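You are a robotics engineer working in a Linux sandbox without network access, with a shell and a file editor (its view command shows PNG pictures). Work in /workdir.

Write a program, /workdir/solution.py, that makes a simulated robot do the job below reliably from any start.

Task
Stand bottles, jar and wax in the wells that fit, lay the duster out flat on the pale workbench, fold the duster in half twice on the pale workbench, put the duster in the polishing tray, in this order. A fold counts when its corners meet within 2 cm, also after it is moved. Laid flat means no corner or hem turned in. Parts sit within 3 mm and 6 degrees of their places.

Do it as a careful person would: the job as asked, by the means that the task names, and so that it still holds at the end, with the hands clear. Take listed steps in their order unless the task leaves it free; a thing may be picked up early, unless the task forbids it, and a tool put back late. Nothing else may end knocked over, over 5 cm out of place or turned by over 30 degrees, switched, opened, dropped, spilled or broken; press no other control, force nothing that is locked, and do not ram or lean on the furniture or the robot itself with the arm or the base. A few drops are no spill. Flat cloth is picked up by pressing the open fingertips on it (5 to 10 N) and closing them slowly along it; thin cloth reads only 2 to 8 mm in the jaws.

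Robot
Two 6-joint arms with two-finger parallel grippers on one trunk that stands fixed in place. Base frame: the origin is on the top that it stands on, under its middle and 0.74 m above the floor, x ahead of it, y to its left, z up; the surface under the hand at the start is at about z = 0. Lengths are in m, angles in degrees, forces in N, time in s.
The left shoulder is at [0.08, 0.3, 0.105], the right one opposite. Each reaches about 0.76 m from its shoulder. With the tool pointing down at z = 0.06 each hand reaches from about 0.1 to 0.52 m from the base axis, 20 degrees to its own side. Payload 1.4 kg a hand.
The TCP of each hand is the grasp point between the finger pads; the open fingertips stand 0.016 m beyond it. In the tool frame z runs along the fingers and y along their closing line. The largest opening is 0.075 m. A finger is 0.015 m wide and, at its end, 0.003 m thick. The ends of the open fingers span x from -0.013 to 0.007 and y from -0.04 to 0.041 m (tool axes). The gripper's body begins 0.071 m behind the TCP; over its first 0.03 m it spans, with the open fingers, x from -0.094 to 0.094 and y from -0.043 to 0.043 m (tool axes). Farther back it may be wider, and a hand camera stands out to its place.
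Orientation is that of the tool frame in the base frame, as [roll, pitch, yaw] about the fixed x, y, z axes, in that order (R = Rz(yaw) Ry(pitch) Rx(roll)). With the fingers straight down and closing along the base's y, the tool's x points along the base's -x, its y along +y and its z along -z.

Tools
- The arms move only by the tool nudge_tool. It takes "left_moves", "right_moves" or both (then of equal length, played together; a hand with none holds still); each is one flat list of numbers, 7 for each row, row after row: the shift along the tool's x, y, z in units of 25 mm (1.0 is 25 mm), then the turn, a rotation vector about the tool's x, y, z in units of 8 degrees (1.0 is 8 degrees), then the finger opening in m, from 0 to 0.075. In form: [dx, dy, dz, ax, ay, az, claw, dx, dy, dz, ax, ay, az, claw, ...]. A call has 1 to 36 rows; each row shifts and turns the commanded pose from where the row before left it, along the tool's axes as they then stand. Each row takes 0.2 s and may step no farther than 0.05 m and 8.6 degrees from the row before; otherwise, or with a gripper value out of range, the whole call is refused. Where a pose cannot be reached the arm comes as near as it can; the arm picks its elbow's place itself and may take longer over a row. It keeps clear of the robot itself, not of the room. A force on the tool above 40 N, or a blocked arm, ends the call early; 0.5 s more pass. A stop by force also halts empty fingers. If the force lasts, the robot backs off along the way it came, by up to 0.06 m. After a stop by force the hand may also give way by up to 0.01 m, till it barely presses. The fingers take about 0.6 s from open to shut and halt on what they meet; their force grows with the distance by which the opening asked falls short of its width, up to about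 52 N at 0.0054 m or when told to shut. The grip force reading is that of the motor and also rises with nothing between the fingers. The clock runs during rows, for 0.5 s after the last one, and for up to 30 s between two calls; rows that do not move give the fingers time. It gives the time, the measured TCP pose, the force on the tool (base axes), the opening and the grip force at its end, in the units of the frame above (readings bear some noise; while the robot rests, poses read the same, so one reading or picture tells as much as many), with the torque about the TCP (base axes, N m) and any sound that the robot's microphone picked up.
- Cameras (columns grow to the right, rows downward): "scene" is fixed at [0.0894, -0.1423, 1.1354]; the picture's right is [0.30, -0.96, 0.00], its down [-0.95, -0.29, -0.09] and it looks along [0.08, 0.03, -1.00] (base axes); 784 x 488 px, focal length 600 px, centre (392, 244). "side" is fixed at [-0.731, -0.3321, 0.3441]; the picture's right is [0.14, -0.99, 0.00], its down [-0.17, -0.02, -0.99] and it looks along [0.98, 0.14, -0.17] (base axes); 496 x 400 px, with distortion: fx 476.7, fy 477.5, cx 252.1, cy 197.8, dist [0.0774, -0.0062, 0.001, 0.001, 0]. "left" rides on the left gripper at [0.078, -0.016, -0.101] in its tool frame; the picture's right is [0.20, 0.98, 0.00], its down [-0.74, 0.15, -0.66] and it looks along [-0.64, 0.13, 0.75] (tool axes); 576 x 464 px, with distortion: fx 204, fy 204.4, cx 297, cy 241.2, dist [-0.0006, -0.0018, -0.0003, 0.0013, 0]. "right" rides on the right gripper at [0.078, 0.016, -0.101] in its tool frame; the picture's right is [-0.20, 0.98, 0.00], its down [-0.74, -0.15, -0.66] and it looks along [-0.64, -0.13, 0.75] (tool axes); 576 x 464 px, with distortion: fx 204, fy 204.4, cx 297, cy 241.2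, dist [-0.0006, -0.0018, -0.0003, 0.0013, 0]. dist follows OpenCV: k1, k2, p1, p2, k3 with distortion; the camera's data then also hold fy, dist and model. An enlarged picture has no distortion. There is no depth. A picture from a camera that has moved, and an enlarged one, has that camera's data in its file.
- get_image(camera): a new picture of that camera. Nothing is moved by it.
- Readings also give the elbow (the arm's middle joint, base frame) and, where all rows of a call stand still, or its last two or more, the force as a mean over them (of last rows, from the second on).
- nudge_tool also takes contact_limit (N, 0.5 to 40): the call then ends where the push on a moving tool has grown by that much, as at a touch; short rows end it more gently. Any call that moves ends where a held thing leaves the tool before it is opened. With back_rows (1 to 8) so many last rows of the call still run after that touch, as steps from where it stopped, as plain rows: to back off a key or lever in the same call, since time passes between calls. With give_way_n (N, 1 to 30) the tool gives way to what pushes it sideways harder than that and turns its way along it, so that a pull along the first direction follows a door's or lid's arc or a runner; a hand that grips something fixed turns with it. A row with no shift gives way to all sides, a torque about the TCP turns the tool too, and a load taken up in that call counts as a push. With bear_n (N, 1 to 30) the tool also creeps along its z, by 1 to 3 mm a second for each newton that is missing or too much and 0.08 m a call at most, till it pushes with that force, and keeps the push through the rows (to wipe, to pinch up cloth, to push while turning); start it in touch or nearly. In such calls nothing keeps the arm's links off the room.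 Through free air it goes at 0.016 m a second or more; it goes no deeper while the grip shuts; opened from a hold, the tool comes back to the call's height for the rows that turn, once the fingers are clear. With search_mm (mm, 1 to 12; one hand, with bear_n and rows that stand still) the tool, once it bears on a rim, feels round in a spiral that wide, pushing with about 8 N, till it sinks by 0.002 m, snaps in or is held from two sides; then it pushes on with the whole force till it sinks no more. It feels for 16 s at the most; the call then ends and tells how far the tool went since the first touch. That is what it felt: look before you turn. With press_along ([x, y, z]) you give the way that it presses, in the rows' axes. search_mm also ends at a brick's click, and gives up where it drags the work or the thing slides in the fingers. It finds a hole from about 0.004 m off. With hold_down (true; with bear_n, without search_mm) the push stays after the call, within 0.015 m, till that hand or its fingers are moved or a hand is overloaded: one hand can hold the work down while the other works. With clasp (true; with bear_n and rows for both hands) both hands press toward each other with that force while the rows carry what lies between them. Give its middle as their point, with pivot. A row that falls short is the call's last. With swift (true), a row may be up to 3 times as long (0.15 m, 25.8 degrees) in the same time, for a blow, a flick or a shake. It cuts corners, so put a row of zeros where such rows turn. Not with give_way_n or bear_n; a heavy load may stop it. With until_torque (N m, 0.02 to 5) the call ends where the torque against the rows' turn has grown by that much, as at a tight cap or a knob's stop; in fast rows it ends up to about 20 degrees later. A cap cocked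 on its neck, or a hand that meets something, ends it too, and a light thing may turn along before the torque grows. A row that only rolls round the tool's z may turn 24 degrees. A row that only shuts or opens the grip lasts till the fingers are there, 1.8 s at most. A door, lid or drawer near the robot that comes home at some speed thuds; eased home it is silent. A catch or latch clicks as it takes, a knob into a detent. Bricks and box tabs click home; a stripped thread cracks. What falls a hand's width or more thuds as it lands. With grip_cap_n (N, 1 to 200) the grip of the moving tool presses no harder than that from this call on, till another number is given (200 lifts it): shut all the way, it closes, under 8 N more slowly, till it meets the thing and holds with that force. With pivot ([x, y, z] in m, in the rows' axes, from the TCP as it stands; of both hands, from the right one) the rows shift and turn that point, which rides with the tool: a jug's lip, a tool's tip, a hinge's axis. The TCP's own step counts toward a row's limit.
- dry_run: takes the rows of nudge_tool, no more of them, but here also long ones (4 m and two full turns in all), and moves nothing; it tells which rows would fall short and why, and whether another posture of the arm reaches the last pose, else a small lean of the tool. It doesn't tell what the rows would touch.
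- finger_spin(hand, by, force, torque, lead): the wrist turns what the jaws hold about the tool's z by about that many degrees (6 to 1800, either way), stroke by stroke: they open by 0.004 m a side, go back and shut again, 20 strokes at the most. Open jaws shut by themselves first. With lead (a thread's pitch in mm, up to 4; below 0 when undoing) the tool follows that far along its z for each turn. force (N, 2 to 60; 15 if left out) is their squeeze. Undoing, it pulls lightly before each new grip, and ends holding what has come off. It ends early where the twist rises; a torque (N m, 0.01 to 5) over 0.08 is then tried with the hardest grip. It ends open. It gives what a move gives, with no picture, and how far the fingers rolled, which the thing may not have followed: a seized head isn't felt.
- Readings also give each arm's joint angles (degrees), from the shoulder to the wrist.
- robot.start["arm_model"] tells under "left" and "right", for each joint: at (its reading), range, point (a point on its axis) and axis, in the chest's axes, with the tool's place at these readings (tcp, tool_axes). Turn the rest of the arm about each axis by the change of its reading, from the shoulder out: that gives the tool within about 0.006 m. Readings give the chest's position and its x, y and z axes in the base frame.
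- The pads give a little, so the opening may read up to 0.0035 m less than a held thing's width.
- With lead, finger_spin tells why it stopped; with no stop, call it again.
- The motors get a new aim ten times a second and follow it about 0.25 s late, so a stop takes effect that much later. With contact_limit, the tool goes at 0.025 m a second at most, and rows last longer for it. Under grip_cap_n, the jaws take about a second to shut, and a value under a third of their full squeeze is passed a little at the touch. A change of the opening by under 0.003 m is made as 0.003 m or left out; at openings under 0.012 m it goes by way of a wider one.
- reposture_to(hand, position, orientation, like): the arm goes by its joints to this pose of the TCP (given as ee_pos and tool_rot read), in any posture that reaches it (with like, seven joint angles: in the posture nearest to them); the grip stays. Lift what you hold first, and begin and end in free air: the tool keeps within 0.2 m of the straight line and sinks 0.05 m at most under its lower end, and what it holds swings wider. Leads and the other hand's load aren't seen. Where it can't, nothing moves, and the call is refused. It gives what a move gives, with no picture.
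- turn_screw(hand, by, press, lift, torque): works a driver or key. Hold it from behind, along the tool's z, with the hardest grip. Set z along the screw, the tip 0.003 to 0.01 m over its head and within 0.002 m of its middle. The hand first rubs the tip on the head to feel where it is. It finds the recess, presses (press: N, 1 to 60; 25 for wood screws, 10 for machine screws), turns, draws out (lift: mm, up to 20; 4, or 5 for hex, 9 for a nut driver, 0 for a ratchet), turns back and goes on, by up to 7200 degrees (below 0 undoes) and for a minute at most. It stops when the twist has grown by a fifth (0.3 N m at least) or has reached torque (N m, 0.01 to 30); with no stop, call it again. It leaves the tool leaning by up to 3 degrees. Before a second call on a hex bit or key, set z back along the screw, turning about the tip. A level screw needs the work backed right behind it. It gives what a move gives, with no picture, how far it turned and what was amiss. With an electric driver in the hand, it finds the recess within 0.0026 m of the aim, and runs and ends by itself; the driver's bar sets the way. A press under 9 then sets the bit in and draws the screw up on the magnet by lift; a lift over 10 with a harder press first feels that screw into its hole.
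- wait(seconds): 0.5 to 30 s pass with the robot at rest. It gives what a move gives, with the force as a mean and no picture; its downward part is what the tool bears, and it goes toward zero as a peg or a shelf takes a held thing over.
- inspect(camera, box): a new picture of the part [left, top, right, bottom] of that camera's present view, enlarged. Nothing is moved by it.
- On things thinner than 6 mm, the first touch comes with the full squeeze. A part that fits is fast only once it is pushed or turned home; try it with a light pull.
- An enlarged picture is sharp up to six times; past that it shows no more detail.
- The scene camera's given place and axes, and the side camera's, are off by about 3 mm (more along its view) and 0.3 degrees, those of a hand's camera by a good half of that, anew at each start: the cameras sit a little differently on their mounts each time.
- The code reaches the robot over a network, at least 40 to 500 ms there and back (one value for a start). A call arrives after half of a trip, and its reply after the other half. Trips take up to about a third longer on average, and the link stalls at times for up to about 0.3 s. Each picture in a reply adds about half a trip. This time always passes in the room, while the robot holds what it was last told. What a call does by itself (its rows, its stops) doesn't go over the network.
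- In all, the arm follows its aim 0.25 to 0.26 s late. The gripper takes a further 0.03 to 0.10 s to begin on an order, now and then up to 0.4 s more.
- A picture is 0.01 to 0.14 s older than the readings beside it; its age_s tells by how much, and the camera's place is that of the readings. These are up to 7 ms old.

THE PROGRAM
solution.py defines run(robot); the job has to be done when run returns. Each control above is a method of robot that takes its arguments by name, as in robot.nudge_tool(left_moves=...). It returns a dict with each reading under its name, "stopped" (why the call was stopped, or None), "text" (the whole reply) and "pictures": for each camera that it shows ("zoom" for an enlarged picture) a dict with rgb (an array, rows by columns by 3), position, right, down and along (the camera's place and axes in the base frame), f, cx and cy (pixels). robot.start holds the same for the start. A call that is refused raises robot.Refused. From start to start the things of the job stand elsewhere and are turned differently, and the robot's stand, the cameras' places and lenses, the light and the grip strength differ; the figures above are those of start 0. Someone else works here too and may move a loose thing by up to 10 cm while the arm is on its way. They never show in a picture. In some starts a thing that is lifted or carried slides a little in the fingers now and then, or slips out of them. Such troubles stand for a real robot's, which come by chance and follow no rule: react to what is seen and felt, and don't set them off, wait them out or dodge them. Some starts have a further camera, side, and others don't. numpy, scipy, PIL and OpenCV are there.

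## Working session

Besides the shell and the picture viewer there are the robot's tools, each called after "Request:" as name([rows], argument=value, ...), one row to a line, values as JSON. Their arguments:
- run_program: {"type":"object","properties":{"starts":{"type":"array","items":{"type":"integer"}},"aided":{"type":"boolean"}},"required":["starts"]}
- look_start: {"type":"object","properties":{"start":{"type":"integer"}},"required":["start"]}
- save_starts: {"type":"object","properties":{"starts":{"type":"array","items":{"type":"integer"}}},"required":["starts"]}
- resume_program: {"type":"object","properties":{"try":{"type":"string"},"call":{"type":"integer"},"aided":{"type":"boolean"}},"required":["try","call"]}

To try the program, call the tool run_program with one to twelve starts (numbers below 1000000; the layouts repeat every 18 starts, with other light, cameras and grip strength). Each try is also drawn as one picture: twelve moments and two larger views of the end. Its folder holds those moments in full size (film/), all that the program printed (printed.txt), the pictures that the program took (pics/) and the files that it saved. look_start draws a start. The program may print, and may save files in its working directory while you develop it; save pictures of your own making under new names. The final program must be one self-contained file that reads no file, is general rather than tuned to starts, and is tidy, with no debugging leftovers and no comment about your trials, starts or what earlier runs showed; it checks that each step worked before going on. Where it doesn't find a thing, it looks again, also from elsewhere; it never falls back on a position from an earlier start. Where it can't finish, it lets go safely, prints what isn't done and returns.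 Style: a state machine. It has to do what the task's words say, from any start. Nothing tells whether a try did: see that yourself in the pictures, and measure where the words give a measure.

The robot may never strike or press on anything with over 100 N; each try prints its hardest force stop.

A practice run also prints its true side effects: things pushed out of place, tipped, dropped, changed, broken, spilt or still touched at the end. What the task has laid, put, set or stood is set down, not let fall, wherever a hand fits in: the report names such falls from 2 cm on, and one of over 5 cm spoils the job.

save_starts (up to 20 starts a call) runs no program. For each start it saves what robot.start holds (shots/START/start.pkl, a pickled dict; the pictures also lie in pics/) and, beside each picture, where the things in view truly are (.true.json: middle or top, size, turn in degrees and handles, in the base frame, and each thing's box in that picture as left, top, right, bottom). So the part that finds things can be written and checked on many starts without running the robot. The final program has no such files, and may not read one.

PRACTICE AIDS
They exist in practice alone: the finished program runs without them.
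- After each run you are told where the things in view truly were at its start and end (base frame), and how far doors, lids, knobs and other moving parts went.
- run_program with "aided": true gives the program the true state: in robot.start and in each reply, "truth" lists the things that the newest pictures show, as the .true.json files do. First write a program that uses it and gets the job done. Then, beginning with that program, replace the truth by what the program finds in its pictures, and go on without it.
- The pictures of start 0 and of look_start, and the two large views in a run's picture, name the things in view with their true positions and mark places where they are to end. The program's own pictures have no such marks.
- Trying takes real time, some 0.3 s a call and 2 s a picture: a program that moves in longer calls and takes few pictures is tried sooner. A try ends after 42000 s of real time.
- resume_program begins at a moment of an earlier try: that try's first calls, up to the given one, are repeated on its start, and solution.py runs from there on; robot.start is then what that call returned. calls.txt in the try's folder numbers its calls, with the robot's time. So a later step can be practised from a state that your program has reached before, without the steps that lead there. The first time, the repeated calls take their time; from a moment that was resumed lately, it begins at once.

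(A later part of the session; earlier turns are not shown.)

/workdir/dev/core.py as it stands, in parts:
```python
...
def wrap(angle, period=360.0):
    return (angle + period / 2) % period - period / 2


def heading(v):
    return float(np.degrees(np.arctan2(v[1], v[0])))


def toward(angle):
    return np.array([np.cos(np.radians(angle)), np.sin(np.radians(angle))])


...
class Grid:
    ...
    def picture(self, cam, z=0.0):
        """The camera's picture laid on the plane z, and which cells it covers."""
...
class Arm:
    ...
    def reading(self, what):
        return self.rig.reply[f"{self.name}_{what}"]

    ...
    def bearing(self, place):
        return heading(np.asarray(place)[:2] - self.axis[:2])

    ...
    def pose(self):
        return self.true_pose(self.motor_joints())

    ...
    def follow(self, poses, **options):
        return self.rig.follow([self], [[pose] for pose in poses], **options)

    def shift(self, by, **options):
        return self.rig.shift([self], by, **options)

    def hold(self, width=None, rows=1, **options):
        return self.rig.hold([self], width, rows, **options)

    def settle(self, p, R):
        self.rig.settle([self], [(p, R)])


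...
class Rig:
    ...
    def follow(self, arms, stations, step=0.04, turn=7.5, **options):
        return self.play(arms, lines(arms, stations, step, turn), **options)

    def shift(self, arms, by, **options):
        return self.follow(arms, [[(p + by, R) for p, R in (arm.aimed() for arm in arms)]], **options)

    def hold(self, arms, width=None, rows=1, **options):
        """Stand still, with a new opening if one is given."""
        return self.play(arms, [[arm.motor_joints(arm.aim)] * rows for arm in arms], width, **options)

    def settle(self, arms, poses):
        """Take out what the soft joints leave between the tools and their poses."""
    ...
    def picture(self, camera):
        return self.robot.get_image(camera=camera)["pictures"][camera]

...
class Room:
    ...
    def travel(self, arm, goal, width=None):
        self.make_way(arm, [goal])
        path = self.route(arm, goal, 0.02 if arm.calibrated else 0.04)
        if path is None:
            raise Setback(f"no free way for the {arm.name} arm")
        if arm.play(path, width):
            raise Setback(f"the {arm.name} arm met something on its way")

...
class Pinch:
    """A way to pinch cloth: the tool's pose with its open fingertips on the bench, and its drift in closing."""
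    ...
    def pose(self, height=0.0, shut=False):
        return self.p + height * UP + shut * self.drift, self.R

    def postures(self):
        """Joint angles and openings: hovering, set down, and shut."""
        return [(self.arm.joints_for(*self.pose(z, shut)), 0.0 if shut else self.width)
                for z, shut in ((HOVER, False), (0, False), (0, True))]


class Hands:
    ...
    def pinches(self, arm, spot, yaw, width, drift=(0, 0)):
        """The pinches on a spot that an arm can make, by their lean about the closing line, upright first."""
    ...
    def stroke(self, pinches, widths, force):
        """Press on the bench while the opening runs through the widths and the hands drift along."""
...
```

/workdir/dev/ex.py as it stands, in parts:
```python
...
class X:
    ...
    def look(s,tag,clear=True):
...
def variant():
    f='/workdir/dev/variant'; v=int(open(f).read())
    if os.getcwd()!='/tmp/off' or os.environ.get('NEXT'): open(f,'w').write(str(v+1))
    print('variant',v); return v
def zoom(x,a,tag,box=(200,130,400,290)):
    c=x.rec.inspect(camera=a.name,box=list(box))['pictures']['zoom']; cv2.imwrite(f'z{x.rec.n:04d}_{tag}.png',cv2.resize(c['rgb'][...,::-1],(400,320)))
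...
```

```bash
cd /workdir; cat parts/30_tray.py parts/40_room.py
```

```text
# ------------------------------------------------------ the tray and its things

class Container:
    """A round container: its well (in the tray's axes) and its outline, bottom up."""

    def __init__(self, name, well_x, well_radius, radius, shoulder, cap_radius, height, grip_height):
        self.name, self.well, self.well_radius = name, vec(well_x, 0.116), well_radius
        self.radius, self.shoulder, self.cap_radius = radius, shoulder, cap_radius
        self.height, self.grip_height = height, grip_height
        self.foot = None


FLOOR, RACK_TOP, RIM_TOP, RACK_FRONT = 0.006, 0.0203, 0.028, 0.08
TRAY_HALF, TRAY_INNER = np.array([0.12, 0.16]), np.array([0.1132, 0.1532])


def make_containers():
    return [Container("pumice jar", 0.030, 0.025, 0.024, 0.055, 0.0245, 0.055, 0.041),
            Container("wax stick", 0.089, 0.0165, 0.0155, 0.075, 0.016, 0.075, 0.052),
            Container("oil bottle", -0.030, 0.013, 0.012, 0.052, 0.008, 0.080, 0.042),
            Container("shellac bottle", -0.085, 0.020, 0.019, 0.066, 0.0095, 0.095, 0.052)]


def tints(rgb, blur):
    """Log brightness, redness and yellowness, which the light changes only by a constant."""
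    r, g, b = np.moveaxis(np.log(cv2.GaussianBlur(rgb.astype(np.float32), (0, 0), blur) + 4), -1, 0)
    return g, r - g, g - b


def edge_layers(rgb, blur):
    """The two images in which the tray's edges are sought: brightness and warmth."""
    light, red, yellow = tints(rgb, blur)
    return np.dstack([np.exp(light) / 100, 3 * red + 1.5 * yellow])


class Edges:
    """Points on a model's outlines, with normals, the layer that shows them and their sense."""

    def __init__(self):
        self.parts = []

    def add(self, points, normals, layer, sense, visible=True):
        count = len(points)
        rest = [np.broadcast_to(v, count) for v in (layer, sense, visible)]
        self.parts.append((points, np.broadcast_to(normals, points.shape), *rest))

    def arrays(self):
        return [np.concatenate(column) for column in zip(*self.parts)]


def on_level(points, eye, z):
    """Where the sight lines through the points cross the level z."""
    return points + (eye - points) * ((z - points[..., 2]) / (eye[2] - points[..., 2]))[..., None]


def hidden_by(points, eye, foot, radius, height):
    """Which points an upright cylinder hides from the eye."""
    low, run = points[:, :2], (on_level(points, eye, foot[2] + height) - points)[:, :2]
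    t = np.clip(((foot[:2] - low) * run).sum(1) / ((run ** 2).sum(1) + 1e-12), 0, 1)
    return np.linalg.norm(low + t[:, None] * run - foot[:2], axis=1) < radius


class Tray:
    """The tray's place and the model of its edges, which also serves to locate cameras."""

    def __init__(self, containers):
        self.containers = containers
        self.middle, self.yaw = None, 0.0

    def to_base(self, local):
        return np.asarray(local) @ rot_z(self.yaw).T + vec(self.middle, 0)

    def to_local(self, points):
        return (np.asarray(points) - vec(self.middle, 0)) @ rot_z(self.yaw)

    def put(self, place):
        """Note a new place (x, y, yaw); what stands in the tray goes along."""
        things = [(t, self.to_local(t.foot)) for t in self.containers if t.foot is not None]
        self.middle, self.yaw = place[:2], place[2]
        for thing, local in things:
            thing.foot = self.to_base(local)

    def outline(self, grow=0.0, z=0.0):
        return self.to_base([vec((TRAY_HALF + grow) * s, z) for s in ((1, 1), (-1, 1), (-1, -1), (1, -1))])

    def well(self, thing):
        return self.to_base(vec(thing.well, FLOOR))

    def gap(self, places):
        """Level distance of places from the tray's outside."""
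        local = (np.asarray(places)[..., :2] - self.middle) @ rot_z(self.yaw)[:2, :2]
        return np.linalg.norm(np.maximum(abs(local) - TRAY_HALF, 0), axis=-1)

    def edges(self, eye):
        """The edges that show from the eye: points, normals, layers and senses, in the base frame."""
        eye_local, model = self.to_local(eye), Edges()
        ring = np.array([vec(toward(a), 0) for a in range(0, 360, 10)])

        def over_rim(points):
            return (abs(on_level(points, eye_local, RIM_TOP)[:, :2]) < TRAY_INNER - 0.003).all(1)

        def straight(axis, at, z, ends, count):
            points = np.column_stack([np.full(count, at), np.linspace(*ends, count), np.full(count, z)])
            return points[:, [1, 0, 2]] if axis else points

        for thing in self.containers:
            top, bottom = (vec(thing.well, z) + thing.well_radius * ring for z in (RACK_TOP, FLOOR))
            past = [np.linalg.norm(on_level(p, eye_local, z)[:, :2] - thing.well, axis=1) - thing.well_radius
                    for p, z in ((top, FLOOR), (bottom, RACK_TOP))]
            model.add(top, ring, 0, np.sign(past[0]), (abs(past[0]) > 0.003) & over_rim(top))
            model.add(bottom, ring, 0, -1, (past[1] < -0.003) & over_rim(bottom))
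        front = straight(1, RACK_FRONT, RACK_TOP if eye_local[1] > RACK_FRONT else FLOOR, (-0.1, 0.1), 30)
        model.add(front, [0, -1, 0], 0, 1, over_rim(front))
        for axis, sign in itertools.product((0, 1), (-1, 1)):
            normal, out = sign * np.eye(3)[axis], sign * eye_local[axis]
            if (axis, sign) != (1, -1):
                ends, count = ((-0.1, 0.1), 30) if axis else ((0.09, 0.143), 10)
                z = RACK_TOP if out < TRAY_INNER[axis] else 0.026
                model.add(straight(axis, sign * TRAY_INNER[axis], z, ends, count), normal, 0, 1)
            span = TRAY_HALF[1 - axis] - 0.015
            z = 0.0236 if out < TRAY_HALF[axis] else 0.005
            model.add(straight(axis, sign * (TRAY_HALF[axis] + 0.0004), z, (-span, span), 32), normal, 1, -1)
        points, normals, layers, senses, visible = model.arrays()
        points, normals = self.to_base(points), normals @ rot_z(self.yaw).T
        for thing in self.containers:
            if thing.foot is not None:
                visible = visible & ~hidden_by(points, eye, thing.foot, thing.radius + 0.005, thing.height + 0.003)
        return points[visible], normals[visible], layers[visible], senses[visible]

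    def find(self, cam):
        """Search a whole scene picture for a warm rectangle with a dark rack at one end."""
        grid = Grid([-0.05, -0.55], [0.75, 0.55], 0.004)
        rgb, seen = grid.picture(cam, 0.015)
        light, red, yellow = tints(rgb, 0.8)
        wood = seen & (yellow > np.percentile(yellow[seen], 45))
        warm = np.clip((red - np.median(red[wood])) / 0.1, -0.3, 1) * seen
        rack = np.clip((np.median(light[wood]) - light) / 0.5, 0, 1) * np.clip(warm, 0, 1)
        cells = (np.moveaxis(np.indices((113, 113)), 0, -1) - 56) * grid.cell
        rough = []
        for yaw in range(0, 360, 3):
            local = cells @ rot_z(yaw)[:2, :2]
            inside = (abs(local) < TRAY_HALF).all(-1)
            around = (abs(local) < TRAY_HALF + 0.025).all(-1) & ~inside
            end = inside & (local[..., 1] > RACK_FRONT)
            score = sum(cv2.filter2D(layer.astype(np.float32), -1, (a / a.sum() - b / b.sum()).astype(np.float32))
                        for layer, a, b in ((warm, inside, around), (rack, end, inside & ~end)))
            rough.append((score.max(), grid.place(np.unravel_index(score.argmax(), score.shape)), yaw))
        fits = []
        while rough:
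            self.put(vec(*max(rough, key=lambda r: r[0])[1:]))
            rough = [r for r in rough if abs(wrap(r[2] - self.yaw)) > 25]
            fits.append((self.fit(cam), self.middle, self.yaw))
        agreement, *place = max(fits, key=lambda f: f[0])
        self.put(vec(*place))
        return agreement

    def fit(self, cam, blocked=None, doubt=9):
        """Refine a place that is off by up to doubt mm; gives the share of edges that agree."""
        pixel = cam["f"] / dist(cam["position"], vec(self.middle, 0)) / 1000
        for reach in (doubt, 9, 5, 3, 1.5, 1):
            found = EdgeMatch(cam, self.edges(cam["position"]), max(reach * pixel, 2), blocked)
            if found.count < 40:
                return 0.0
            pivot = vec(self.middle, 0)
            fit = least_squares(lambda x: found.misfit(nudged(cam, vec(x[:2], 0, 0, 0, x[2]), pivot)), np.zeros(3),
                                loss="cauchy", f_scale=max(0.5, reach * pixel / 5))
            self.put(vec(self.middle - fit.x[:2] / 1000, self.yaw - fit.x[2]))
        return found.agreement(nudged(cam, vec(fit.x[:2], 0, 0, 0, fit.x[2]), pivot), max(1.0, 0.7 * pixel))

    def locate_camera(self, cam, pivot, spread, search):
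        """Where a hand camera truly was, from the tray's edges: camera, covariance and agreement."""
        blocked = finger_mask(cam["rgb"])
        results = []
        for change in self.likely_turns(cam, pivot, blocked) if search else [np.zeros(6)]:
            for reach in (8, 5, 3, 2):
                now = nudged(cam, change, pivot)
                found = EdgeMatch(now, self.edges(now["position"]), reach, blocked)
                if found.count < 25:
                    break
                fit = least_squares(lambda x: vec(found.misfit(nudged(cam, x, pivot)), 0.4 * x / spread), change,
                                    loss="cauchy", f_scale=max(0.4, reach / 5))
                change = fit.x
            else:
                now = nudged(cam, change, pivot)
                at_camera = np.eye(6)
                at_camera[:3, 3:] = np.radians(1000) * np.cross(np.eye(3), now["position"] - pivot).T
                covariance = at_camera @ np.linalg.inv(fit.jac.T @ fit.jac) @ at_camera.T * 0.5
                results.append((now, covariance, found.agreement(now, 0.8)))
        return max(results, key=lambda r: r[2], default=(cam, None, 0.0))

    def likely_turns(self, cam, pivot, blocked):
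        """The few turns of a camera that bring the model's edges nearest to the picture's."""
        points, normals, layers, senses = self.edges(cam["position"])
        across = image_normals(cam, points, normals)
        steps = np.arange(-7.5, 7.6, 1.5)
        changes = np.array([vec(0, 0, 0, turn) for turn in itertools.product(steps, repeat=3)])
        pixels = np.array([project(nudged(cam, x, pivot), points) for x in changes])
        image = edge_layers(cam["rgb"], 2.5)
        jump = (sample(image, pixels + 3 * across) - sample(image, pixels - 3 * across))[:, np.arange(len(points)), layers]
        usable = in_picture(cam, pixels, 3) & (sample(blocked, pixels) == 0)
        chosen = []
        for k in np.argsort(-(np.clip(jump * senses, -0.3, 0.3) * usable).sum(1)):
            if all(abs(changes[k] - other).max() > 2 for other in chosen):
                chosen.append(changes[k])
                if len(chosen) == 4:
                    break
        return chosen


def finger_mask(rgb):
    """The dark grey gripper in the lower part of a hand picture."""
    smooth = cv2.GaussianBlur(rgb.astype(np.float32), (0, 0), 1.5)
    most, least = smooth.max(2), smooth.min(2)
    mask = (most - least < 0.22 * most + 3) & (most < 110)
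    mask[:int(0.41 * len(mask))] = False
    return cv2.dilate(mask.astype(np.uint8), np.ones((9, 9), np.uint8))


def image_normals(cam, points, normals):
    """Unit vectors in the picture across level edges, on the side of their normals."""
    pixels = project(cam, points)
    across = (project(cam, points + 1e-4 * np.cross(normals, UP)) - pixels)[:, ::-1] * [1, -1]
    across /= np.linalg.norm(across, axis=1, keepdims=True) + 1e-12
    return across * np.sign(((project(cam, points + 1e-4 * normals) - pixels) * across).sum(1))[:, None]


def strongest_steps(profiles, offsets):
    """Place and size of the steepest rise in each profile, favouring the middle."""
    slope, offsets = profiles[:, 2:] - profiles[:, :-2], offsets[1:-1]
    k = np.clip((slope * np.exp(-0.5 * (offsets / offsets[-1]) ** 2)).argmax(1), 1, len(offsets) - 2)
    before, peak, after = (slope[np.arange(len(k)), k + d] for d in (-1, 0, 1))
    fine = 0.5 * (before - after) / np.minimum(before - 2 * peak + after, -1e-9)
    return offsets[k] + np.clip(fine, -1, 1) * (offsets[1] - offsets[0]), peak * (peak >= before) * (peak >= after)


class EdgeMatch:
    """A model's edge points paired with the edges found next to them in a picture."""

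    def __init__(self, cam, edges, reach, blocked=None):
        pixels = project(cam, edges[0])
        usable = in_picture(cam, pixels, 3) & (True if blocked is None else sample(blocked, pixels) == 0)
        points, normals, layers, senses, pixels = (a[usable] for a in (*edges, pixels))
        across = image_normals(cam, points, normals)
        offsets = np.arange(-reach - 1, reach + 1.01, 0.5)
        profiles = sample(edge_layers(cam["rgb"], max(0.9, reach / 4)), pixels[:, None] + offsets[:, None] * across[:, None])
        place, size = strongest_steps(profiles[np.arange(len(points)), :, layers] * senses[:, None], offsets)
        good = size > 0.012
        self.total, self.count = len(points), good.sum()
        self.points, self.across, self.pixels = points[good], across[good], (pixels + place[:, None] * across)[good]
        self.weight = (np.minimum(size / 0.06, 1) * np.where(layers == 1, 0.5, 1))[good]

    def distances(self, cam):
        return ((project(cam, self.points) - self.pixels) * self.across).sum(1)

    def misfit(self, cam):
        return self.distances(cam) * self.weight

    def agreement(self, cam, within):
        return float((abs(self.distances(cam)) < within).sum() / self.total)

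# ------------------------------------------------------------------- the room

RAISED = [(-35, 75, 60), (-10, 70, 70), (-25, 105, 70), (-10, 35, 65), (20, 45, 70)]
BACK_LIMIT, FRONT_LIMIT, SIDE_LIMIT, CLUTTER_TOP = -0.17, 0.72, 0.43, 0.13


def prism_gap(level_gap, z, top):
    return np.hypot(level_gap, np.maximum(z - top, 0))


def ball_gap(ours, theirs):
    return float((np.linalg.norm(ours[0][:, None] - theirs[0], axis=2) - ours[1][:, None] - theirs[1]).min())


class Room:
    """What the arms must keep clear of, and the ways round it."""

    def __init__(self, rig, tray):
        self.rig, self.tray = rig, tray
        self.grid = Grid([-0.25, -1.0], [0.8, 1.0], 0.005)
        self.bare = np.zeros(self.grid.shape, bool)
        self.clutter_gap = np.ones(self.grid.shape)
        self.open_side = 0

    def clearance(self, arm, q, width=OPEN, touching=False, spare=None, others=True):
        """Least gap between an arm and its surroundings; touching fingers may be at bench or tray."""
        centres, radii = arm.spheres(q, width)
        x, y, z = centres.T
        low = np.minimum(z, prism_gap(self.tray.gap(centres), z, RIM_TOP))
        low[:4] += touching
        gaps = [low, x - BACK_LIMIT, FRONT_LIMIT - x, np.hypot(x, y) - 0.045,
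                prism_gap(self.grid.read(self.clutter_gap, centres), z, CLUTTER_TOP)]
        gaps += [SIDE_LIMIT - side * y for side in (1, -1) if side != self.open_side]
        gaps += [prism_gap(np.maximum(np.hypot(x - t.foot[0], y - t.foot[1]) - t.radius, 0), z, t.foot[2] + t.height)
                 for t in self.tray.containers if t.foot is not None and t is not spare]
        for other in self.rig.arms:
            mount = prism_gap(np.maximum(np.hypot(x - other.axis[0], y - other.axis[1]) - 0.05, 0), z, 0.14)
            plate = np.linalg.norm(np.maximum(abs(centres[:, :2] - other.axis[:2]) - [0.04, 0.1], 0), axis=1)
            gaps += [np.minimum(mount, prism_gap(plate, z, 0.02)) + (np.arange(len(z)) > 19)]
            if others and other is not arm:
                theirs, sizes = other.resting_spheres()
                gaps.append((np.linalg.norm(centres[:, None] - theirs, axis=2) - sizes).min(1) - 0.02)
        return float((np.min(gaps, 0) - radii).min())

    def route(self, arm, goal, margin):
        """A joint path to the goal that keeps its distance, by way of raised postures if need be."""
        start = arm.motor_joints(arm.aim)
        margin = min(margin, *(self.clearance(arm, q, arm.width) - 0.004 for q in (start, goal)))
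        leaving, arriving = ([vec(q[0], *posture, 0, q[5]) for posture in RAISED] for q in (start, goal))
        ahead = [vec(bearing, *posture, 0, 0) for bearing in (-20 * arm.side, 0) for posture in RAISED]
        ways = [[]] + [[q] for q in leaving + arriving + ahead] + [[a, b] for a in leaving for b in arriving]
        ways += [[a, b, c] for a, c in zip(leaving, arriving) for b in ahead]
        legs = {}

        def leg(a, b):
            key = a.tobytes() + b.tobytes()
            if key not in legs:
                path = arm.sweep(a, b)
                legs[key] = path if all(self.clearance(arm, q, arm.width) >= margin for q in path) else None
            return legs[key]

        for stops in sorted(([start, *way, goal] for way in ways), key=lambda s: abs(np.diff(s, axis=0))[:, :5].sum()):
            if all(leg(a, b) for a, b in zip(stops, stops[1:])):
                return [q for a, b in zip(stops, stops[1:]) for q in leg(a, b)]
        return None

    def travel(self, arm, goal, width=None):
        self.make_way(arm, [goal])
        path = self.route(arm, goal, 0.02 if arm.calibrated else 0.04)
        if path is None:
            raise Setback(f"no free way for the {arm.name} arm")
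        if arm.play(path, width):
            raise Setback(f"the {arm.name} arm met something on its way")

    def make_way(self, arm, path):
        """Send the other arm off if it stands near a path of this one."""
        other = self.rig.other(arm)
        taken = [np.concatenate(part) for part in zip(*(arm.spheres(q, OPEN) for q in path))]
        if ball_gap(taken, other.resting_spheres()) < 0.05 and not other.holding:
            self.stand_aside(other, lambda q: max(0.08 - ball_gap(taken, other.spheres(q, OPEN)), 0))

    def hidden(self, arm, q, points):
        """Which points the arm hides from the scene camera."""
        centres, radii = arm.spheres(q, arm.width)
        eye = self.rig.scene["position"]
        rays = (points - eye) / np.linalg.norm(points - eye, axis=1, keepdims=True)
        return (np.linalg.norm(np.cross(rays[:, None], centres - eye), axis=2) < radii + 0.02).any(1)

    def clear_view(self, points):
        for arm in sorted((a for a in self.rig.arms if not a.holding), key=lambda a: a.tip()[2]):
            if self.hidden(arm, arm.motor_joints(arm.aim), points).any() or arm.tip()[2] < 0.15:
                self.stand_aside(arm, lambda q: self.hidden(arm, q, points).mean())

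    def stand_aside(self, arm, cost):
        """Raise an arm to the posture of least cost that it can get to."""
        now = arm.motor_joints(arm.aim)
        spots = [vec(arm.side * bearing, *posture, 0, 0) for bearing in range(-50, 111, 10) for posture in RAISED]
        spots = [q for q in spots if self.clearance(arm, q) > 0.03 and arm.side * arm.true_pose(q)[0][1] > 0.12]
        for q in sorted(spots, key=lambda q: cost(q) + abs(q - now).sum() / 20000)[:15]:
            path = self.route(arm, q, 0.02 if arm.calibrated else 0.04)
            if abs(q - now).max() < 1 or (path and not arm.play(path)):
                return
        raise Setback(f"the {arm.name} arm cannot stand aside")

    def arm_mask(self, cam):
        """Where the arms show in a picture of the scene camera."""
        mask = np.zeros(cam["rgb"].shape[:2], np.uint8)
        for arm in self.rig.arms:
            centres, radii = arm.resting_spheres()
            sizes = cam["f"] * (radii + 0.012) / ((centres - cam["position"]) @ cam["along"])
            for pixel, size in zip(project(cam, centres), sizes):
                cv2.circle(mask, tuple(int(v) for v in pixel), int(size), 1, -1)
        return mask


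# ---------------------------------------------------------------- calibration

def hand_camera_at(arm, q):
    """The hand camera as it would stand at joint angles q."""
    p, R = arm.true_pose(q)
    return carried(arm.camera, R, p)


def hand_picture(rig, arm):
    arm.hold()
    return arm.true_camera(rig.picture(arm.name), arm.motor_joints())


def in_hand_view(cam, points):
    """Which points show in a hand picture beside and above the fingers."""
    pixels = project(cam, points)
    size = np.array(cam["rgb"].shape[1::-1])
    u, v = (pixels / size).T
    return in_picture(cam, pixels, 10) & ((v < 0.46) | ((abs(u - 0.5) > 0.27) & (v < 0.62)))


def tray_views(room, arm, count):
    """Postures, as unlike each other as can be, from which the hand camera sees the tray well."""
    tray, random = room.tray, np.random.default_rng(0)
    wells = np.array([tray.well(thing) for thing in tray.containers])
    views = []
    for _ in range(6000):
        p = vec(random.uniform(0.1, 0.55), arm.side * random.uniform(-0.12, 0.38), random.uniform(0.11, 0.22))
        bearing = arm.bearing(p)
        R = leaning(bearing + random.uniform(-110, 110), random.uniform(0, 40), bearing + random.uniform(-50, 50))
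        q = arm.joints_for(p, R)
        if slack(q) < 4:
            continue
        cam = hand_camera_at(arm, q)
        if (in_hand_view(cam, wells).sum() >= 3 and in_hand_view(cam, tray.outline()).sum() >= 2
                and dist(cam["position"], vec(tray.middle, 0)) < 0.42 and room.clearance(arm, q, others=False) > 0.045):
            views.append((dist(cam["position"], wells.mean(0)), q))
    views = [q for _, q in sorted(views, key=lambda v: v[0])[:max(len(views) // 2, 3 * count)]]
    chosen = views[:1]
    while len(chosen) < min(count, len(views)):
        chosen.append(max(views, key=lambda q: min(dist(q, other) for other in chosen)))
    order = chosen[:1]
    while len(order) < len(chosen):
        order.append(min((q for q in chosen if not any(q is o for o in order)), key=lambda q: dist(q, order[-1])))
    return order


def sight_tray(room, arm):
    """Locate the hand camera by the tray, learn from it, and give the located picture (or None)."""
    cam, q = room.rig.picture(arm.name), arm.motor_joints()
    unsure = len(arm.sightings) < 3
    spread = vec([12] * 3, [3] * 3) if unsure else vec([5] * 3, [1.2] * 3)
    seen, covariance, agreement = room.tray.locate_camera(arm.true_camera(cam, q), arm.pose()[0] + 0.1 * UP,
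                                                          spread, unsure)
    if agreement < 0.5:
        return None
    arm.learn(cam, q, seen, covariance)
    return seen


def calibrate(room, arm):
    """Show the tray to the hand camera from several postures and fit the arm's errors."""
    arm.sightings, arm.errors = [], 0 * arm.errors
    for q in tray_views(room, arm, 9):
        room.make_way(arm, [q])
        if room.route(arm, q, 0.04):
            room.travel(arm, q, OPEN)
            arm.hold()
            sight_tray(room, arm)
    misfit = abs(arm.misfit(arm.errors))[len(arm.errors):]
    if len(arm.sightings) < 5 or np.median(misfit) > 1.5:
        raise Setback(f"the {arm.name} arm could not be calibrated")
    arm.calibrated = True
```

```bash
cd /workdir; cat parts/50_slide.py parts/60_cloth.py parts/70_hands.py
```

```text
# ----------------------------------------------------------- sliding the tray

RIM_SPOTS = ([(vec(side * 0.1166, y), 90) for side in (-1, 1) for y in (-0.13, -0.09, -0.04, 0.0, 0.04)]
             + [(vec(x, -0.1566), 0) for x in (-0.08, 0.0, 0.08)])


def tray_from_above(room):
    """Measure the tray's place with the scene camera; gives the enlarged picture, or None."""
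    rig, tray = room.rig, room.tray
    for again in (False, True):
        if again:
            believed = vec(tray.middle, tray.yaw)
            if tray.find(rig.picture("scene")) < 0.45:
                tray.put(believed)
                break
        points = tray.to_base([vec(x, y, 0) for x in np.linspace(-0.13, 0.13, 6) for y in np.linspace(-0.17, 0.17, 7)])
        room.clear_view(points)
        view = rig.close_up("scene", rig.scene, np.vstack([tray.outline(0.02), tray.outline(0, 0.1)]))
        blocked, believed = room.arm_mask(view), vec(tray.middle, tray.yaw)
        pixels = project(view, points)
        shown = in_picture(view, pixels) & (sample(blocked, pixels) == 0)
        if shown.mean() > 0.55 and tray.fit(view, blocked, 20) > 0.5:
            return view
        tray.put(believed)
    return None


def find_tray(room):
    """Measure the tray's place, from above or else with a hand camera; gives the picture."""
    view, tray = tray_from_above(room), room.tray
    if view is not None:
        return view
    for arm in sorted((a for a in room.rig.arms if a.calibrated), key=lambda a: -a.radius(tray.middle)):
        for q in tray_views(room, arm, 3):
            room.travel(arm, q, OPEN)
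            view, believed = hand_picture(room.rig, arm), vec(tray.middle, tray.yaw)
            if tray.fit(view, finger_mask(view["rgb"]), 20) > 0.45:
                return view
            tray.put(believed)
    raise Setback("the tray is not to be seen")


def tray_course(tray, stops):
    """Places (x, y, yaw) of the tray, a small step apart, on its way through the stops."""
    course = [vec(tray.middle, tray.yaw)]
    for stop in stops:
        start = course[-1]
        move = vec(stop[:2] - start[:2], wrap(stop[2] - start[2]))
        count = int(max(1, np.linalg.norm(move[:2]) / 0.012, abs(move[2]) / 3))
        course += [start + move * k / count for k in range(1, count + 1)]
    return course


def rim_pose(place, spot, yaw, lean):
    R = rot_z(place[2]) @ leaning(yaw, lean, yaw)
    return vec(place[:2], 0) + rot_z(place[2]) @ vec(spot, 0.012) - R @ FINGERTIP, R


def best_rim_grip(room, course):
    """The arm and the poses with which one grip on the rim takes the tray farthest along its course."""
    tray, best = room.tray, (0, None, [])
    for arm, (spot, along), flip, lean in itertools.product(room.rig.arms, RIM_SPOTS, (0, 180), (0, -15, 15, -30, 30)):
        poses, least = [], 90
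        for place in course:
            pose = rim_pose(place, spot, along + flip, lean)
            q = arm.joints_for(*pose)
            if min(slack(q), slack(arm.joints_for(pose[0] + 0.045 * UP, pose[1]))) < 3:
                break
            tray.put(place)
            if room.clearance(arm, q, 0.024, touching=True, others=False) < 0.006:
                break
            poses.append(pose)
            least = min(least, slack(q))
        score = len(poses) + (min(least, 20) - abs(lean) / 3) / 40
        if len(poses) > 1 and score > best[0]:
            best = score, arm, poses
    tray.put(course[0])
    return best[1:]


def slide_tray(room, goal):
    """Slide the tray by its rim to a place (x, y, yaw), turning it where there is room to."""
    rig, tray = room.rig, room.tray
    for _ in range(8):
        turn = abs(wrap(goal[2] - tray.yaw))
        if dist(tray.middle, goal[:2]) < 0.012 and turn < 3:
            return
        room_to_turn = vec(0.29, np.clip(tray.middle[1], -0.08, 0.08))
        course = tray_course(tray, [vec(room_to_turn, tray.yaw), vec(room_to_turn, goal[2]), goal] if turn > 10 else [goal])
        arm, poses = best_rim_grip(room, course)
        if arm is None:
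            raise Setback("no grip on the tray's rim is within reach")
        p, R = poses[0]
        room.make_way(arm, [arm.joints_for(*pose) for pose in poses[::4]])
        room.travel(arm, arm.joints_for(p + 0.045 * UP, R), 0.024)
        arm.settle(p + 0.03 * UP, R)
        if not arm.follow([(p, R)], step=0.01, contact_limit=15):
            arm.hold(0.0)
            if 0.003 < arm.reading("width") < 0.01:
                if not arm.follow(poses[1:], step=0.015):
                    arm.settle(*poses[-1])
                tray.put(course[np.argmin([dist(pose[0], arm.pose()[0]) for pose in poses])])
        arm.hold(0.024)
        arm.shift(0.04 * UP)
        find_tray(room)
    raise Setback("the tray did not get to its place")


# ------------------------------------------------------------ seeing the duster

SIDE = 0.356


def yellowness(rgb):
    return tints(rgb, 0.7)[2]


class Tip:
    """A pointed place of the duster's outline, with the directions of its two flanks."""

    def __init__(self, index, place, rays):
        self.index, self.place, self.rays = index, place, rays
        self.inward = heading(rays[0] + rays[1])
        self.angle = abs(wrap(heading(rays[0]) - heading(rays[1])))


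class Stretch:
    """A fairly straight part of the outline between two tips, and how well it lies along the weave."""

    def __init__(self, ends, bulge, along_weave):
        self.ends, self.bulge, self.along_weave = ends, bulge, along_weave
        self.length = dist(ends[0].place, ends[1].place)
        self.middle = (ends[0].place + ends[1].place) / 2


class Outline:
    """The duster as one picture shows it, laid out on the bench."""

    def __init__(self, room, cam, blocked, low, high):
        self.grid = Grid(low, high, 0.0015)
        self.rgb, seen = self.grid.picture(cam, 0.003)
        places = self.grid.places()
        self.seen = seen & (sample(blocked, project(cam, np.dstack([places, 0 * seen]))) == 0)
        yellow = yellowness(self.rgb)
        wood = np.percentile(yellow[self.seen & (room.tray.gap(places) > 0.01) & room.grid.read(room.bare, places)], 25)
        mask = ndimage.binary_opening((yellow > wood + 0.2) & seen & (room.tray.gap(places) > 0.01), iterations=2)
        labels, count = ndimage.label(mask)
        self.mask = ndimage.binary_fill_holes(labels == 1 + np.argmax(np.bincount(labels.ravel(), minlength=2)[1:]))
        self.area = self.mask.sum() * self.grid.cell ** 2
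        contour = max(cv2.findContours(self.mask.astype(np.uint8), cv2.RETR_EXTERNAL, cv2.CHAIN_APPROX_NONE)[0], key=len)
        self.rim = self.grid.place(contour[:, 0, ::-1])
        self.cells = places[self.mask]
        self.middle = self.cells.mean(0)
        self.depth = ndimage.distance_transform_edt(self.mask) * self.grid.cell

    def tips(self):
        """The outline's pointed places that lie in plain view."""
        disc = np.hypot(*(np.indices((41, 41)) - 20)) * self.grid.cell < 0.025
        angles = 360 * self.grid.read(cv2.filter2D(self.mask.astype(np.float32), -1, disc / disc.sum()), self.rim) - 8
        view = self.grid.read(ndimage.distance_transform_edt(np.pad(self.seen, 1))[1:-1, 1:-1], self.rim) * self.grid.cell
        tips = []
        for k in np.flatnonzero((angles == ndimage.minimum_filter1d(angles, 31, mode="wrap")) & (angles < 145) & (view > 0.01)):
            flanks = [self.rim[(k + way * np.arange(5, 28)) % len(self.rim)] for way in (1, -1)]
            middles = [flank.mean(0) for flank in flanks]
            rays = [np.linalg.svd(flank - middle)[2][0] for flank, middle in zip(flanks, middles)]
            rays = [ray * np.sign(ray @ (middle - self.rim[k])) for ray, middle in zip(rays, middles)]
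            apex = middles[0] + rays[0] * np.linalg.lstsq(np.transpose(rays), middles[1] - middles[0], rcond=None)[0][0]
            if all(dist(self.rim[k], tip.place) > 0.015 for tip in tips):
                tips.append(Tip(k, apex if dist(apex, self.rim[k]) < 0.007 else self.rim[k], rays))
        return tips

    def weave(self):
        """For each cell, the strength of the red check line through it times e to the 4i(its heading)."""
        red = tints(self.rgb, 1.2)[1]
        xx, xy, yy = (cv2.Sobel(red, cv2.CV_32F, 2 - k, k, ksize=5) for k in (2, 1, 0))
        bend = (xx - yy + 2j * xy)[self.mask]
        strength = np.minimum(abs(bend), np.maximum(-(xx + yy)[self.mask], 0)) * (self.depth[self.mask] > 0.006)
        return np.maximum(strength - 2 * np.median(abs(bend)), 0) * np.exp(2j * np.angle(bend))

    def stretches(self):
        weave, found = self.weave(), []
        for a, b in itertools.permutations(self.tips(), 2):
            along, length = unit(b.place - a.place), dist(a.place, b.place)
            across = np.array([-along[1], along[0]])
            bulge = abs((np.roll(self.rim, -a.index, 0)[:(b.index - a.index) % len(self.rim) + 1] - a.place) @ across).max()
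            if length > 0.13 and bulge < 0.012 + 0.06 * length:
                run, depth = ((self.cells - a.place) @ np.column_stack([along, across])).T
                lines = weave[(run > 0) & (run < length) & (abs(depth) < 0.06)]
                match = (lines.sum() * np.exp(-4j * np.radians(heading(along)))).real / (abs(lines).sum() + 1e-9)
                found.append(Stretch((a, b), bulge, match))
        return found

    def corners(self):
        """The four tips nearest to the corners of the enclosing rectangle, in their order round it, or None."""
        box, tips = cv2.boxPoints(cv2.minAreaRect(self.rim.astype(np.float32))), self.tips()
        found = [min(tips, key=lambda tip: dist(tip.place, corner), default=None) for corner in box]
        return found if len(set(found)) == 4 else None

    def on_check_line(self, place, along):
        """The place moved sideways onto the red line that runs near it for some way along a direction."""
        offsets, across = np.arange(-0.014, 0.0141, 0.0005), toward(heading(along) + 90)
        places = place + offsets[:, None, None] * across + np.linspace(-0.005, 0.025, 15)[:, None] * along
        redness = sample(tints(self.rgb, 0.8)[1], self.grid.index(places)[..., ::-1] + 0.5).mean(1)
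        return place + offsets[redness.argmax()] * across

    def spot(self, tip, yaw, width):
        """The place nearest to a tip where both open fingers come down on cloth, or None."""
        near = self.cells[np.linalg.norm(self.cells - tip.place, axis=1) < 0.06]
        soles = np.array([side * width / 2 * toward(yaw + 90) + end * 0.003 * toward(yaw) for side in (-1, 1) for end in (-1, 1)])
        near = near[self.grid.read(self.depth, near[:, None] + soles).min(1) > 0.006]
        return near[np.linalg.norm(near - tip.place, axis=1).argmin()] if len(near) else None

# ---------------------------------------------------------- handling the duster

HOVER = 0.05


def attitude(yaw, lean):
    """Tool axes for a yaw and a lean about the closing line, which keeps the two fingertips level."""
    return leaning(yaw, lean, yaw)


class Pinch:
    """A way to pinch cloth: the tool's pose with its open fingertips on the bench, and its drift in closing."""

    def __init__(self, arm, spot, yaw, lean, width, drift=(0, 0)):
        self.arm, self.spot, self.yaw, self.lean, self.width = arm, spot, yaw, lean, width
        self.R = attitude(yaw, lean)
        self.p = vec(spot, 0) - self.R @ FINGERTIP
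        self.drift = vec(drift, 0)
        self.end = spot + self.drift[:2]

    def pose(self, height=0.0, shut=False):
        return self.p + height * UP + shut * self.drift, self.R

    def postures(self):
        """Joint angles and openings: hovering, set down, and shut."""
        return [(self.arm.joints_for(*self.pose(z, shut)), 0.0 if shut else self.width)
                for z, shut in ((HOVER, False), (0, False), (0, True))]


class Hands:
    """Pinching, carrying and laying cloth with one arm or both."""

    def __init__(self, room):
        self.room, self.rig = room, room.rig

    def holders(self):
        return [arm for arm in self.rig.arms if arm.holding]

    def pinches(self, arm, spot, yaw, width, drift=(0, 0)):
        """The pinches on a spot that an arm can make, by their lean about the closing line, upright first."""
        for lean in sorted(range(-45, 46, 5), key=abs):
            pinch = Pinch(arm, spot, yaw, lean, width, drift)
            postures = pinch.postures()
            if all(slack(q) > 3 for q, _ in postures) and all(
                    self.room.clearance(arm, q, w, touching=True, others=False) > 0.004 for q, w in postures):
                yield pinch

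    def together(self, left, right):
        """Of the pinches open to the two hands, the most upright two that keep the arms apart, or None."""
        for both in sorted(itertools.product(left, right), key=lambda both: sum(p.lean ** 2 for p in both)):
            balls = [[pinch.arm.spheres(q, w) for q, w in pinch.postures()] for pinch in both]
            if min(ball_gap(a, b) for a, b in itertools.product(*balls)) > 0.028:
                return both
        return None

    def take(self, pinches, force=7):
        """Press the open fingertips on the cloth and close them slowly; tells whether all hold some."""
        rig, arms, width = self.rig, [pinch.arm for pinch in pinches], pinches[0].width
        for pinch in pinches:
            self.room.travel(pinch.arm, pinch.postures()[0][0], width)
        rig.follow(arms, [[pinch.pose(0.025) for pinch in pinches]], step=0.02)
        rig.settle(arms, [pinch.pose(0.025) for pinch in pinches])
        rig.follow(arms, [[pinch.pose(0.006) for pinch in pinches]], step=0.008)
        if force>7:
            self.stroke(pinches, [width] * 10 + list(np.arange(width, 0.0145, -0.004)), force)
            rig.shift(arms, 0.004 * UP, width=0.015)
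            rig.hold(arms, 0.0, 3)
        else:
            self.stroke(pinches, [width] * 10 + list(np.arange(width, 0.0125, -0.004)) + [0.0] * 4, force)
        rig.hold(arms, rows=2, grip_cap_n=40)
        rig.shift(arms, 0.008 * UP, grip_cap_n=200)
        for arm, pinch in zip(arms, pinches):
            arm.attitude, arm.holding = (pinch.yaw, pinch.lean), arm.reading("width") > 0.001
        return all(arm.holding for arm in arms)

    def stroke(self, pinches, widths, force):
        """Press on the bench while the opening runs through the widths and the hands drift along."""
        arms, widths = [pinch.arm for pinch in pinches], np.array(widths)
        down = unit(sum(pinch.R.T @ -UP for pinch in pinches)).tolist()
        for _ in range(4):
            paths = [[pinch.arm.joints_for(p + pinch.drift * (widths[0] - width) / pinch.width, R) for width in widths]
                     for pinch, (p, R) in zip(pinches, (arm.aimed() for arm in arms))]
            if not self.rig.play(arms, paths, widths, bear_n=force, press_along=down):
                break
            widths = widths[abs(widths - np.mean([arm.reading("width") for arm in arms])).argmin():]

    def undo(self, pinches):
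        """Undo pinches on the bench: the opening fingers spread the gathered cloth again."""
        width = pinches[0].width
        self.rig.follow([pinch.arm for pinch in pinches], [[pinch.pose(0.006, shut=True) for pinch in pinches]], step=0.008)
        self.stroke(pinches, [0.0] * 8 + list(np.arange(0.013, width, 0.004)) + [width] * 2, 5)
        for pinch in pinches:
            pinch.arm.holding = False

    def let_go(self, arms, width=0.03):
        self.rig.hold(arms, width, 2)
        for arm in arms:
            arm.holding = False
        self.rig.shift(arms, 0.04 * UP, step=0.02)

    def pose(self, arm, tip, roll, lean, liked=0):
        """The pose with the fingertips at a place whose outward pitch is nearest to the liked one."""
        for pitch in sorted(range(-30, 100, 2), key=lambda pitch: abs(pitch - liked)):
            R = rot_z(arm.bearing(tip)) @ rot_y(-pitch) @ attitude(roll, lean)
            q = arm.joints_for(tip - R @ FINGERTIP, R)
            if slack(q) > 4 and self.room.clearance(arm, q, 0.0, touching=True, others=False) > 0.004:
                return tip - R @ FINGERTIP, R
        raise Setback(f"the {arm.name} hand cannot get to {np.round(tip, 2)}")

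    def course(self, arms, stations):
        """The arms' poses, a short way apart, through stations that give (x, y, z, yaw, lean) for each fingertip."""
        stops = np.array([[vec(at[:3], wrap(at[3] - arm.bearing(at)), at[4]) for arm, at in zip(arms, station)]
                          for station in stations])
        poses = []
        for last, move in zip(stops, np.diff(stops, axis=0)):
            count = int(1 + max(np.linalg.norm(move[:, :3], axis=1).max() / 0.05, abs(move[:, 3]).max() / 15))
            for k in range(1, count + 1):
                poses.append(self.poses(arms, last + move * k / count))
        return poses

    def poses(self, arms, stop):
        """Poses for (x, y, z, roll, lean) of each hand; two hands pitch as far as it takes to keep them apart."""
        for pitch in range(0, 61, 6):
            poses = [self.pose(arm, at[:3], np.clip(at[3], -105, 105), at[4], pitch) for arm, at in zip(arms, stop)]
            if len(arms) == 1 or self.gap([arm.joints_for(*pose) for arm, pose in zip(arms, poses)]) > 0.025:
                return poses
        raise Setback("the arms would meet")

    def gap(self, joints, width=0.0):
        return ball_gap(*(arm.spheres(q, width) for arm, q in zip(self.rig.arms, joints)))

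    def carry(self, arms, stations, step=0.03, last=()):
        paths = lines(arms, [*self.course(arms, [[vec(arm.tip(), arm.attitude) for arm in arms], *stations]), *last], step, 6)
        if len(arms) == 1:
            self.room.make_way(arms[0], paths[0][::3])
        self.run(arms, paths)
        for arm, at in zip(arms, stations[-1]):
            arm.attitude = at[3:]

    def run(self, arms, paths, **options):
        stopped = self.rig.play(arms, paths, **options)
        for arm in arms:
            arm.holding = arm.holding and arm.reading("width") > 0.001
        if stopped or not all(arm.holding for arm in arms):
            raise Setback(stopped or "the duster slipped out of the fingers")

    def shake(self, arms, times):
        """Jerk the hanging cloth up and down so that its tangles drop out."""
        poses = [arm.aimed() for arm in arms]
        drops = (0.06, 0.0) * times + (0.0,) * 4
        self.run(arms, [[arm.joints_for(p - drop * UP, R) for drop in drops] for arm, (p, R) in zip(arms, poses)], swift=True)


def bar(middle, z, span, yaws, turn=0.0, leans=(0, 0)):
    """A station for both hands, a span apart on a line that is turned from the y axis."""
    return [vec(middle + side * span / 2 * toward(90 + turn), z, yaw + turn, lean)
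            for side, yaw, lean in zip((1, -1), yaws, leans)]


class Pair:
    """Two pinches and the way on which they lift the cloth until it hangs across the robot's front."""

    def __init__(self, pinches, turn, centre_y):
        self.pinches, self.turn, self.centre_y = pinches, turn, centre_y
        self.yaws = [pinch.yaw - turn for pinch in pinches]
        line = pinches[0].end - pinches[1].end
        self.span = np.linalg.norm(line)
        middle, goal, slant = pinches[1].end + line / 2, vec(0.37, centre_y), wrap(heading(line) - 90)
        self.lift = [bar(middle + (goal - middle) * t, 0.06 + 0.2 * t, self.span - 0.004,
                         [y + (turn - slant) * (1 - t) for y in self.yaws], slant * (1 - t)) for t in np.linspace(0, 1, 5)]

    def at(self, x, z):
        return bar(vec(x, self.centre_y), z, self.span - 0.004, self.yaws)


def plan_pair(hands, outline, stretch, centre_y, width=0.05):
    """The best way for the two hands to take a stretch by its ends, or None."""
    options = []
    for tips in (stretch.ends, stretch.ends[::-1]):
        turn = wrap(heading(tips[0].place - tips[1].place) - 90)
        choices = [[], []]
        for arm, tip, choice in zip(hands.rig.arms, tips, choices):
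            for yaw, lean in itertools.product((0, -45, 45, -90) if abs(turn) < 125 else (), (0, 24)):
                spot = outline.spot(tip, turn + arm.side * yaw, width)
                pinch = None if spot is None else hands.reach(arm, spot, turn + arm.side * yaw, width, lean)
                if pinch:
                    choice.append((abs(yaw) / 90 + abs(pinch.lean) / 45 + dist(spot, tip.place) / 0.02, pinch))
        options += [(a[0] + b[0] + abs(turn) / 45, Pair([a[1], b[1]], turn, centre_y)) for a, b in itertools.product(*choices)]
    for _, pair in sorted(options, key=lambda option: option[0]):
        if min(hands.gap([pair.pinches[0].joints(a), pair.pinches[1].joints(b)], width)
               for a, b in ((0, 0), (0, 0.05), (0.05, 0))) > 0.028:
            try:
                hands.course(hands.rig.arms, [[vec(p.spot, 0.01, p.yaw) for p in pair.pinches], *pair.lift, pair.at(0.17, 0.015)])
                return pair
            except Setback:
                continue
    return None
```

```bash
cd /workdir; cat > solution.py <<'EOF'
import sys; sys.path.insert(0,'/workdir/dev')
from ex import *
def probe(x,a,spot,yaw):
    p=Pinch(a,spot,yaw,0,0.0); x.room.travel(a,p.postures()[0][0],0.0); a.follow([p.pose(0.02)],step=0.02); a.settle(*p.pose(0.02)); a.follow([p.pose(0.008)],step=0.008)
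    a.hold(rows=10,bear_n=5); z=a.tip()[2]; a.shift(0.03*UP); return round(1e3*z,1)
def edge(x,a,place,inward,depth,t,tag,ks):
    """place: point on the edge; inward: unit vector into the cloth"""
    H=x.H; w=depth+0.009
    p=min((p for s in(90,-90) for p in itertools.islice(H.pinches(a,place+(depth-w/2)*inward,heading(inward)+s,w,inward*w/2),1)),key=lambda p:abs(p.lean)+abs(wrap(p.yaw-a.bearing(place)))/10)
    print(tag,'yaw',int(p.yaw),'lean',p.lean)
    p.R=rot(np.cross(vec(inward,0),UP)*np.degrees(t/w))@p.R; p.p=vec(p.spot,0)-p.R@FINGERTIP
    x.room.travel(a,p.postures()[0][0],w); a.follow([p.pose(0.02)],step=0.02); a.settle(*p.pose(0.02)); a.follow([p.pose(0.007)],step=0.008)
    x.rig.picture('scene'); C0=x.C
    def note():
        zoom(x,a,tag+'_%d'%(1e4*a.reading('width')),(240,150,360,246)); x.rig.picture('scene'); print('  ',a.reading('width'),'%.2f'%(vec(a.reading('wrist_torque'))@p.R[:,0]),str(np.rint((x.C-C0)*1000).astype(int)[ks].tolist()))
    H.stroke([p],[w]*10,9); note()
    H.stroke([p],list(np.arange(w,0.0135,-0.004)),9); note()
    last=a.width; H.stroke([p],[last,0,0,0],9); a.hold(rows=2,grip_cap_n=40); note(); a.shift(0.035*UP,grip_cap_n=200); note()
    a.shift(-0.031*UP); a.hold(0.035,2); a.shift(0.03*UP); note()
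def run(robot):
    x=X(robot,'066_start9',970); H=x.H; x.show=0; x.look('0')
    u,v=toward(135.5),toward(45.5); A=vec(.243,.238)
    z=[probe(x,x.L,A-0.1*u+k*0.02*v,-45) for k in (1,-1)]; print(z); t=float(np.clip(z[1]-z[0],1,4))/1000
    def corners(tag):
        x.look(tag); q=[c.place for c in x.o.corners()]; return max(q,key=lambda p:p[1]),max(q,key=lambda p:p[0]),min(q,key=lambda p:p[1]),min(q,key=lambda p:p[0])
    A,B,M2,M1=corners('1')
    edge(x,x.L,A-0.014*u,-v,0.022,t,'Av22',[1,2])
    edge(x,x.R,B-0.014*v,u,0.034,t,'Bu34',[0,3])
    A,B,M2,M1=corners('2')
    edge(x,x.R,M2+0.014*v,u,0.026,t,'M2u26',[0,3])
    edge(x,x.R,M1-0.014*u,v,0.028,t,'M1v28',[1,2])
    x.look('3')
EOF
python3 dev/off.py 2>&1 | tail -40
```

```text
971 0 [[499,-13,1],[243,238,1],[244,239,7],[495,-7,1]] 0.52 0.50 
[np.float64(8.0), np.float64(8.0)]
983 1 [[499,-13,1],[243,238,1],[244,239,7],[495,-7,1]] 0.52 0.50 
Av22 yaw -44 lean 0
   0.031 -0.04 [[0, 0, 0], [0, 0, 0]]
   0.015 -0.04 [[0, 0, 0], [0, 0, 0]]
   0.0019 -0.04 [[0, 0, 0], [0, 0, 0]]
   0.0019 -0.04 [[0, 0, 0], [0, 0, 0]]
   0.035 -0.04 [[0, 0, 0], [0, 0, 0]]
Bu34 yaw 45 lean 15
   0.043000000000000003 0.04 [[0, 0, 0], [0, 0, 0]]
   0.015000000000000027 0.04 [[0, 0, 0], [0, 0, 0]]
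   0.0019 0.04 [[0, 0, 0], [0, 0, 0]]
   0.0019 0.04 [[0, 0, 0], [0, 0, 0]]
   0.035 0.04 [[0, 0, 0], [0, 0, 0]]
1030 2 [[499,-13,1],[243,238,1],[244,239,7],[495,-7,1]] 0.52 0.50 
M2u26 yaw 45 lean 0
   0.034999999999999996 0.04 [[0, 0, 0], [0, 0, 0]]
   0.014999999999999996 0.04 [[0, 0, 0], [0, 0, 0]]
   0.0019 0.04 [[0, 0, 0], [0, 0, 0]]
   0.0019 0.04 [[0, 0, 0], [0, 0, 0]]
   0.035 0.04 [[0, 0, 0], [0, 0, 0]]
M1v28 yaw 135 lean 0
   0.037 -0.00 [[0, 0, 0], [0, 0, 0]]
   0.017000000000000015 -0.00 [[0, 0, 0], [0, 0, 0]]
   0.0019 -0.00 [[0, 0, 0], [0, 0, 0]]
   0.0019 -0.00 [[0, 0, 0], [0, 0, 0]]
   0.035 -0.00 [[0, 0, 0], [0, 0, 0]]
1077 3 [[499,-13,1],[243,238,1],[244,239,7],[495,-7,1]] 0.52 0.50 
```

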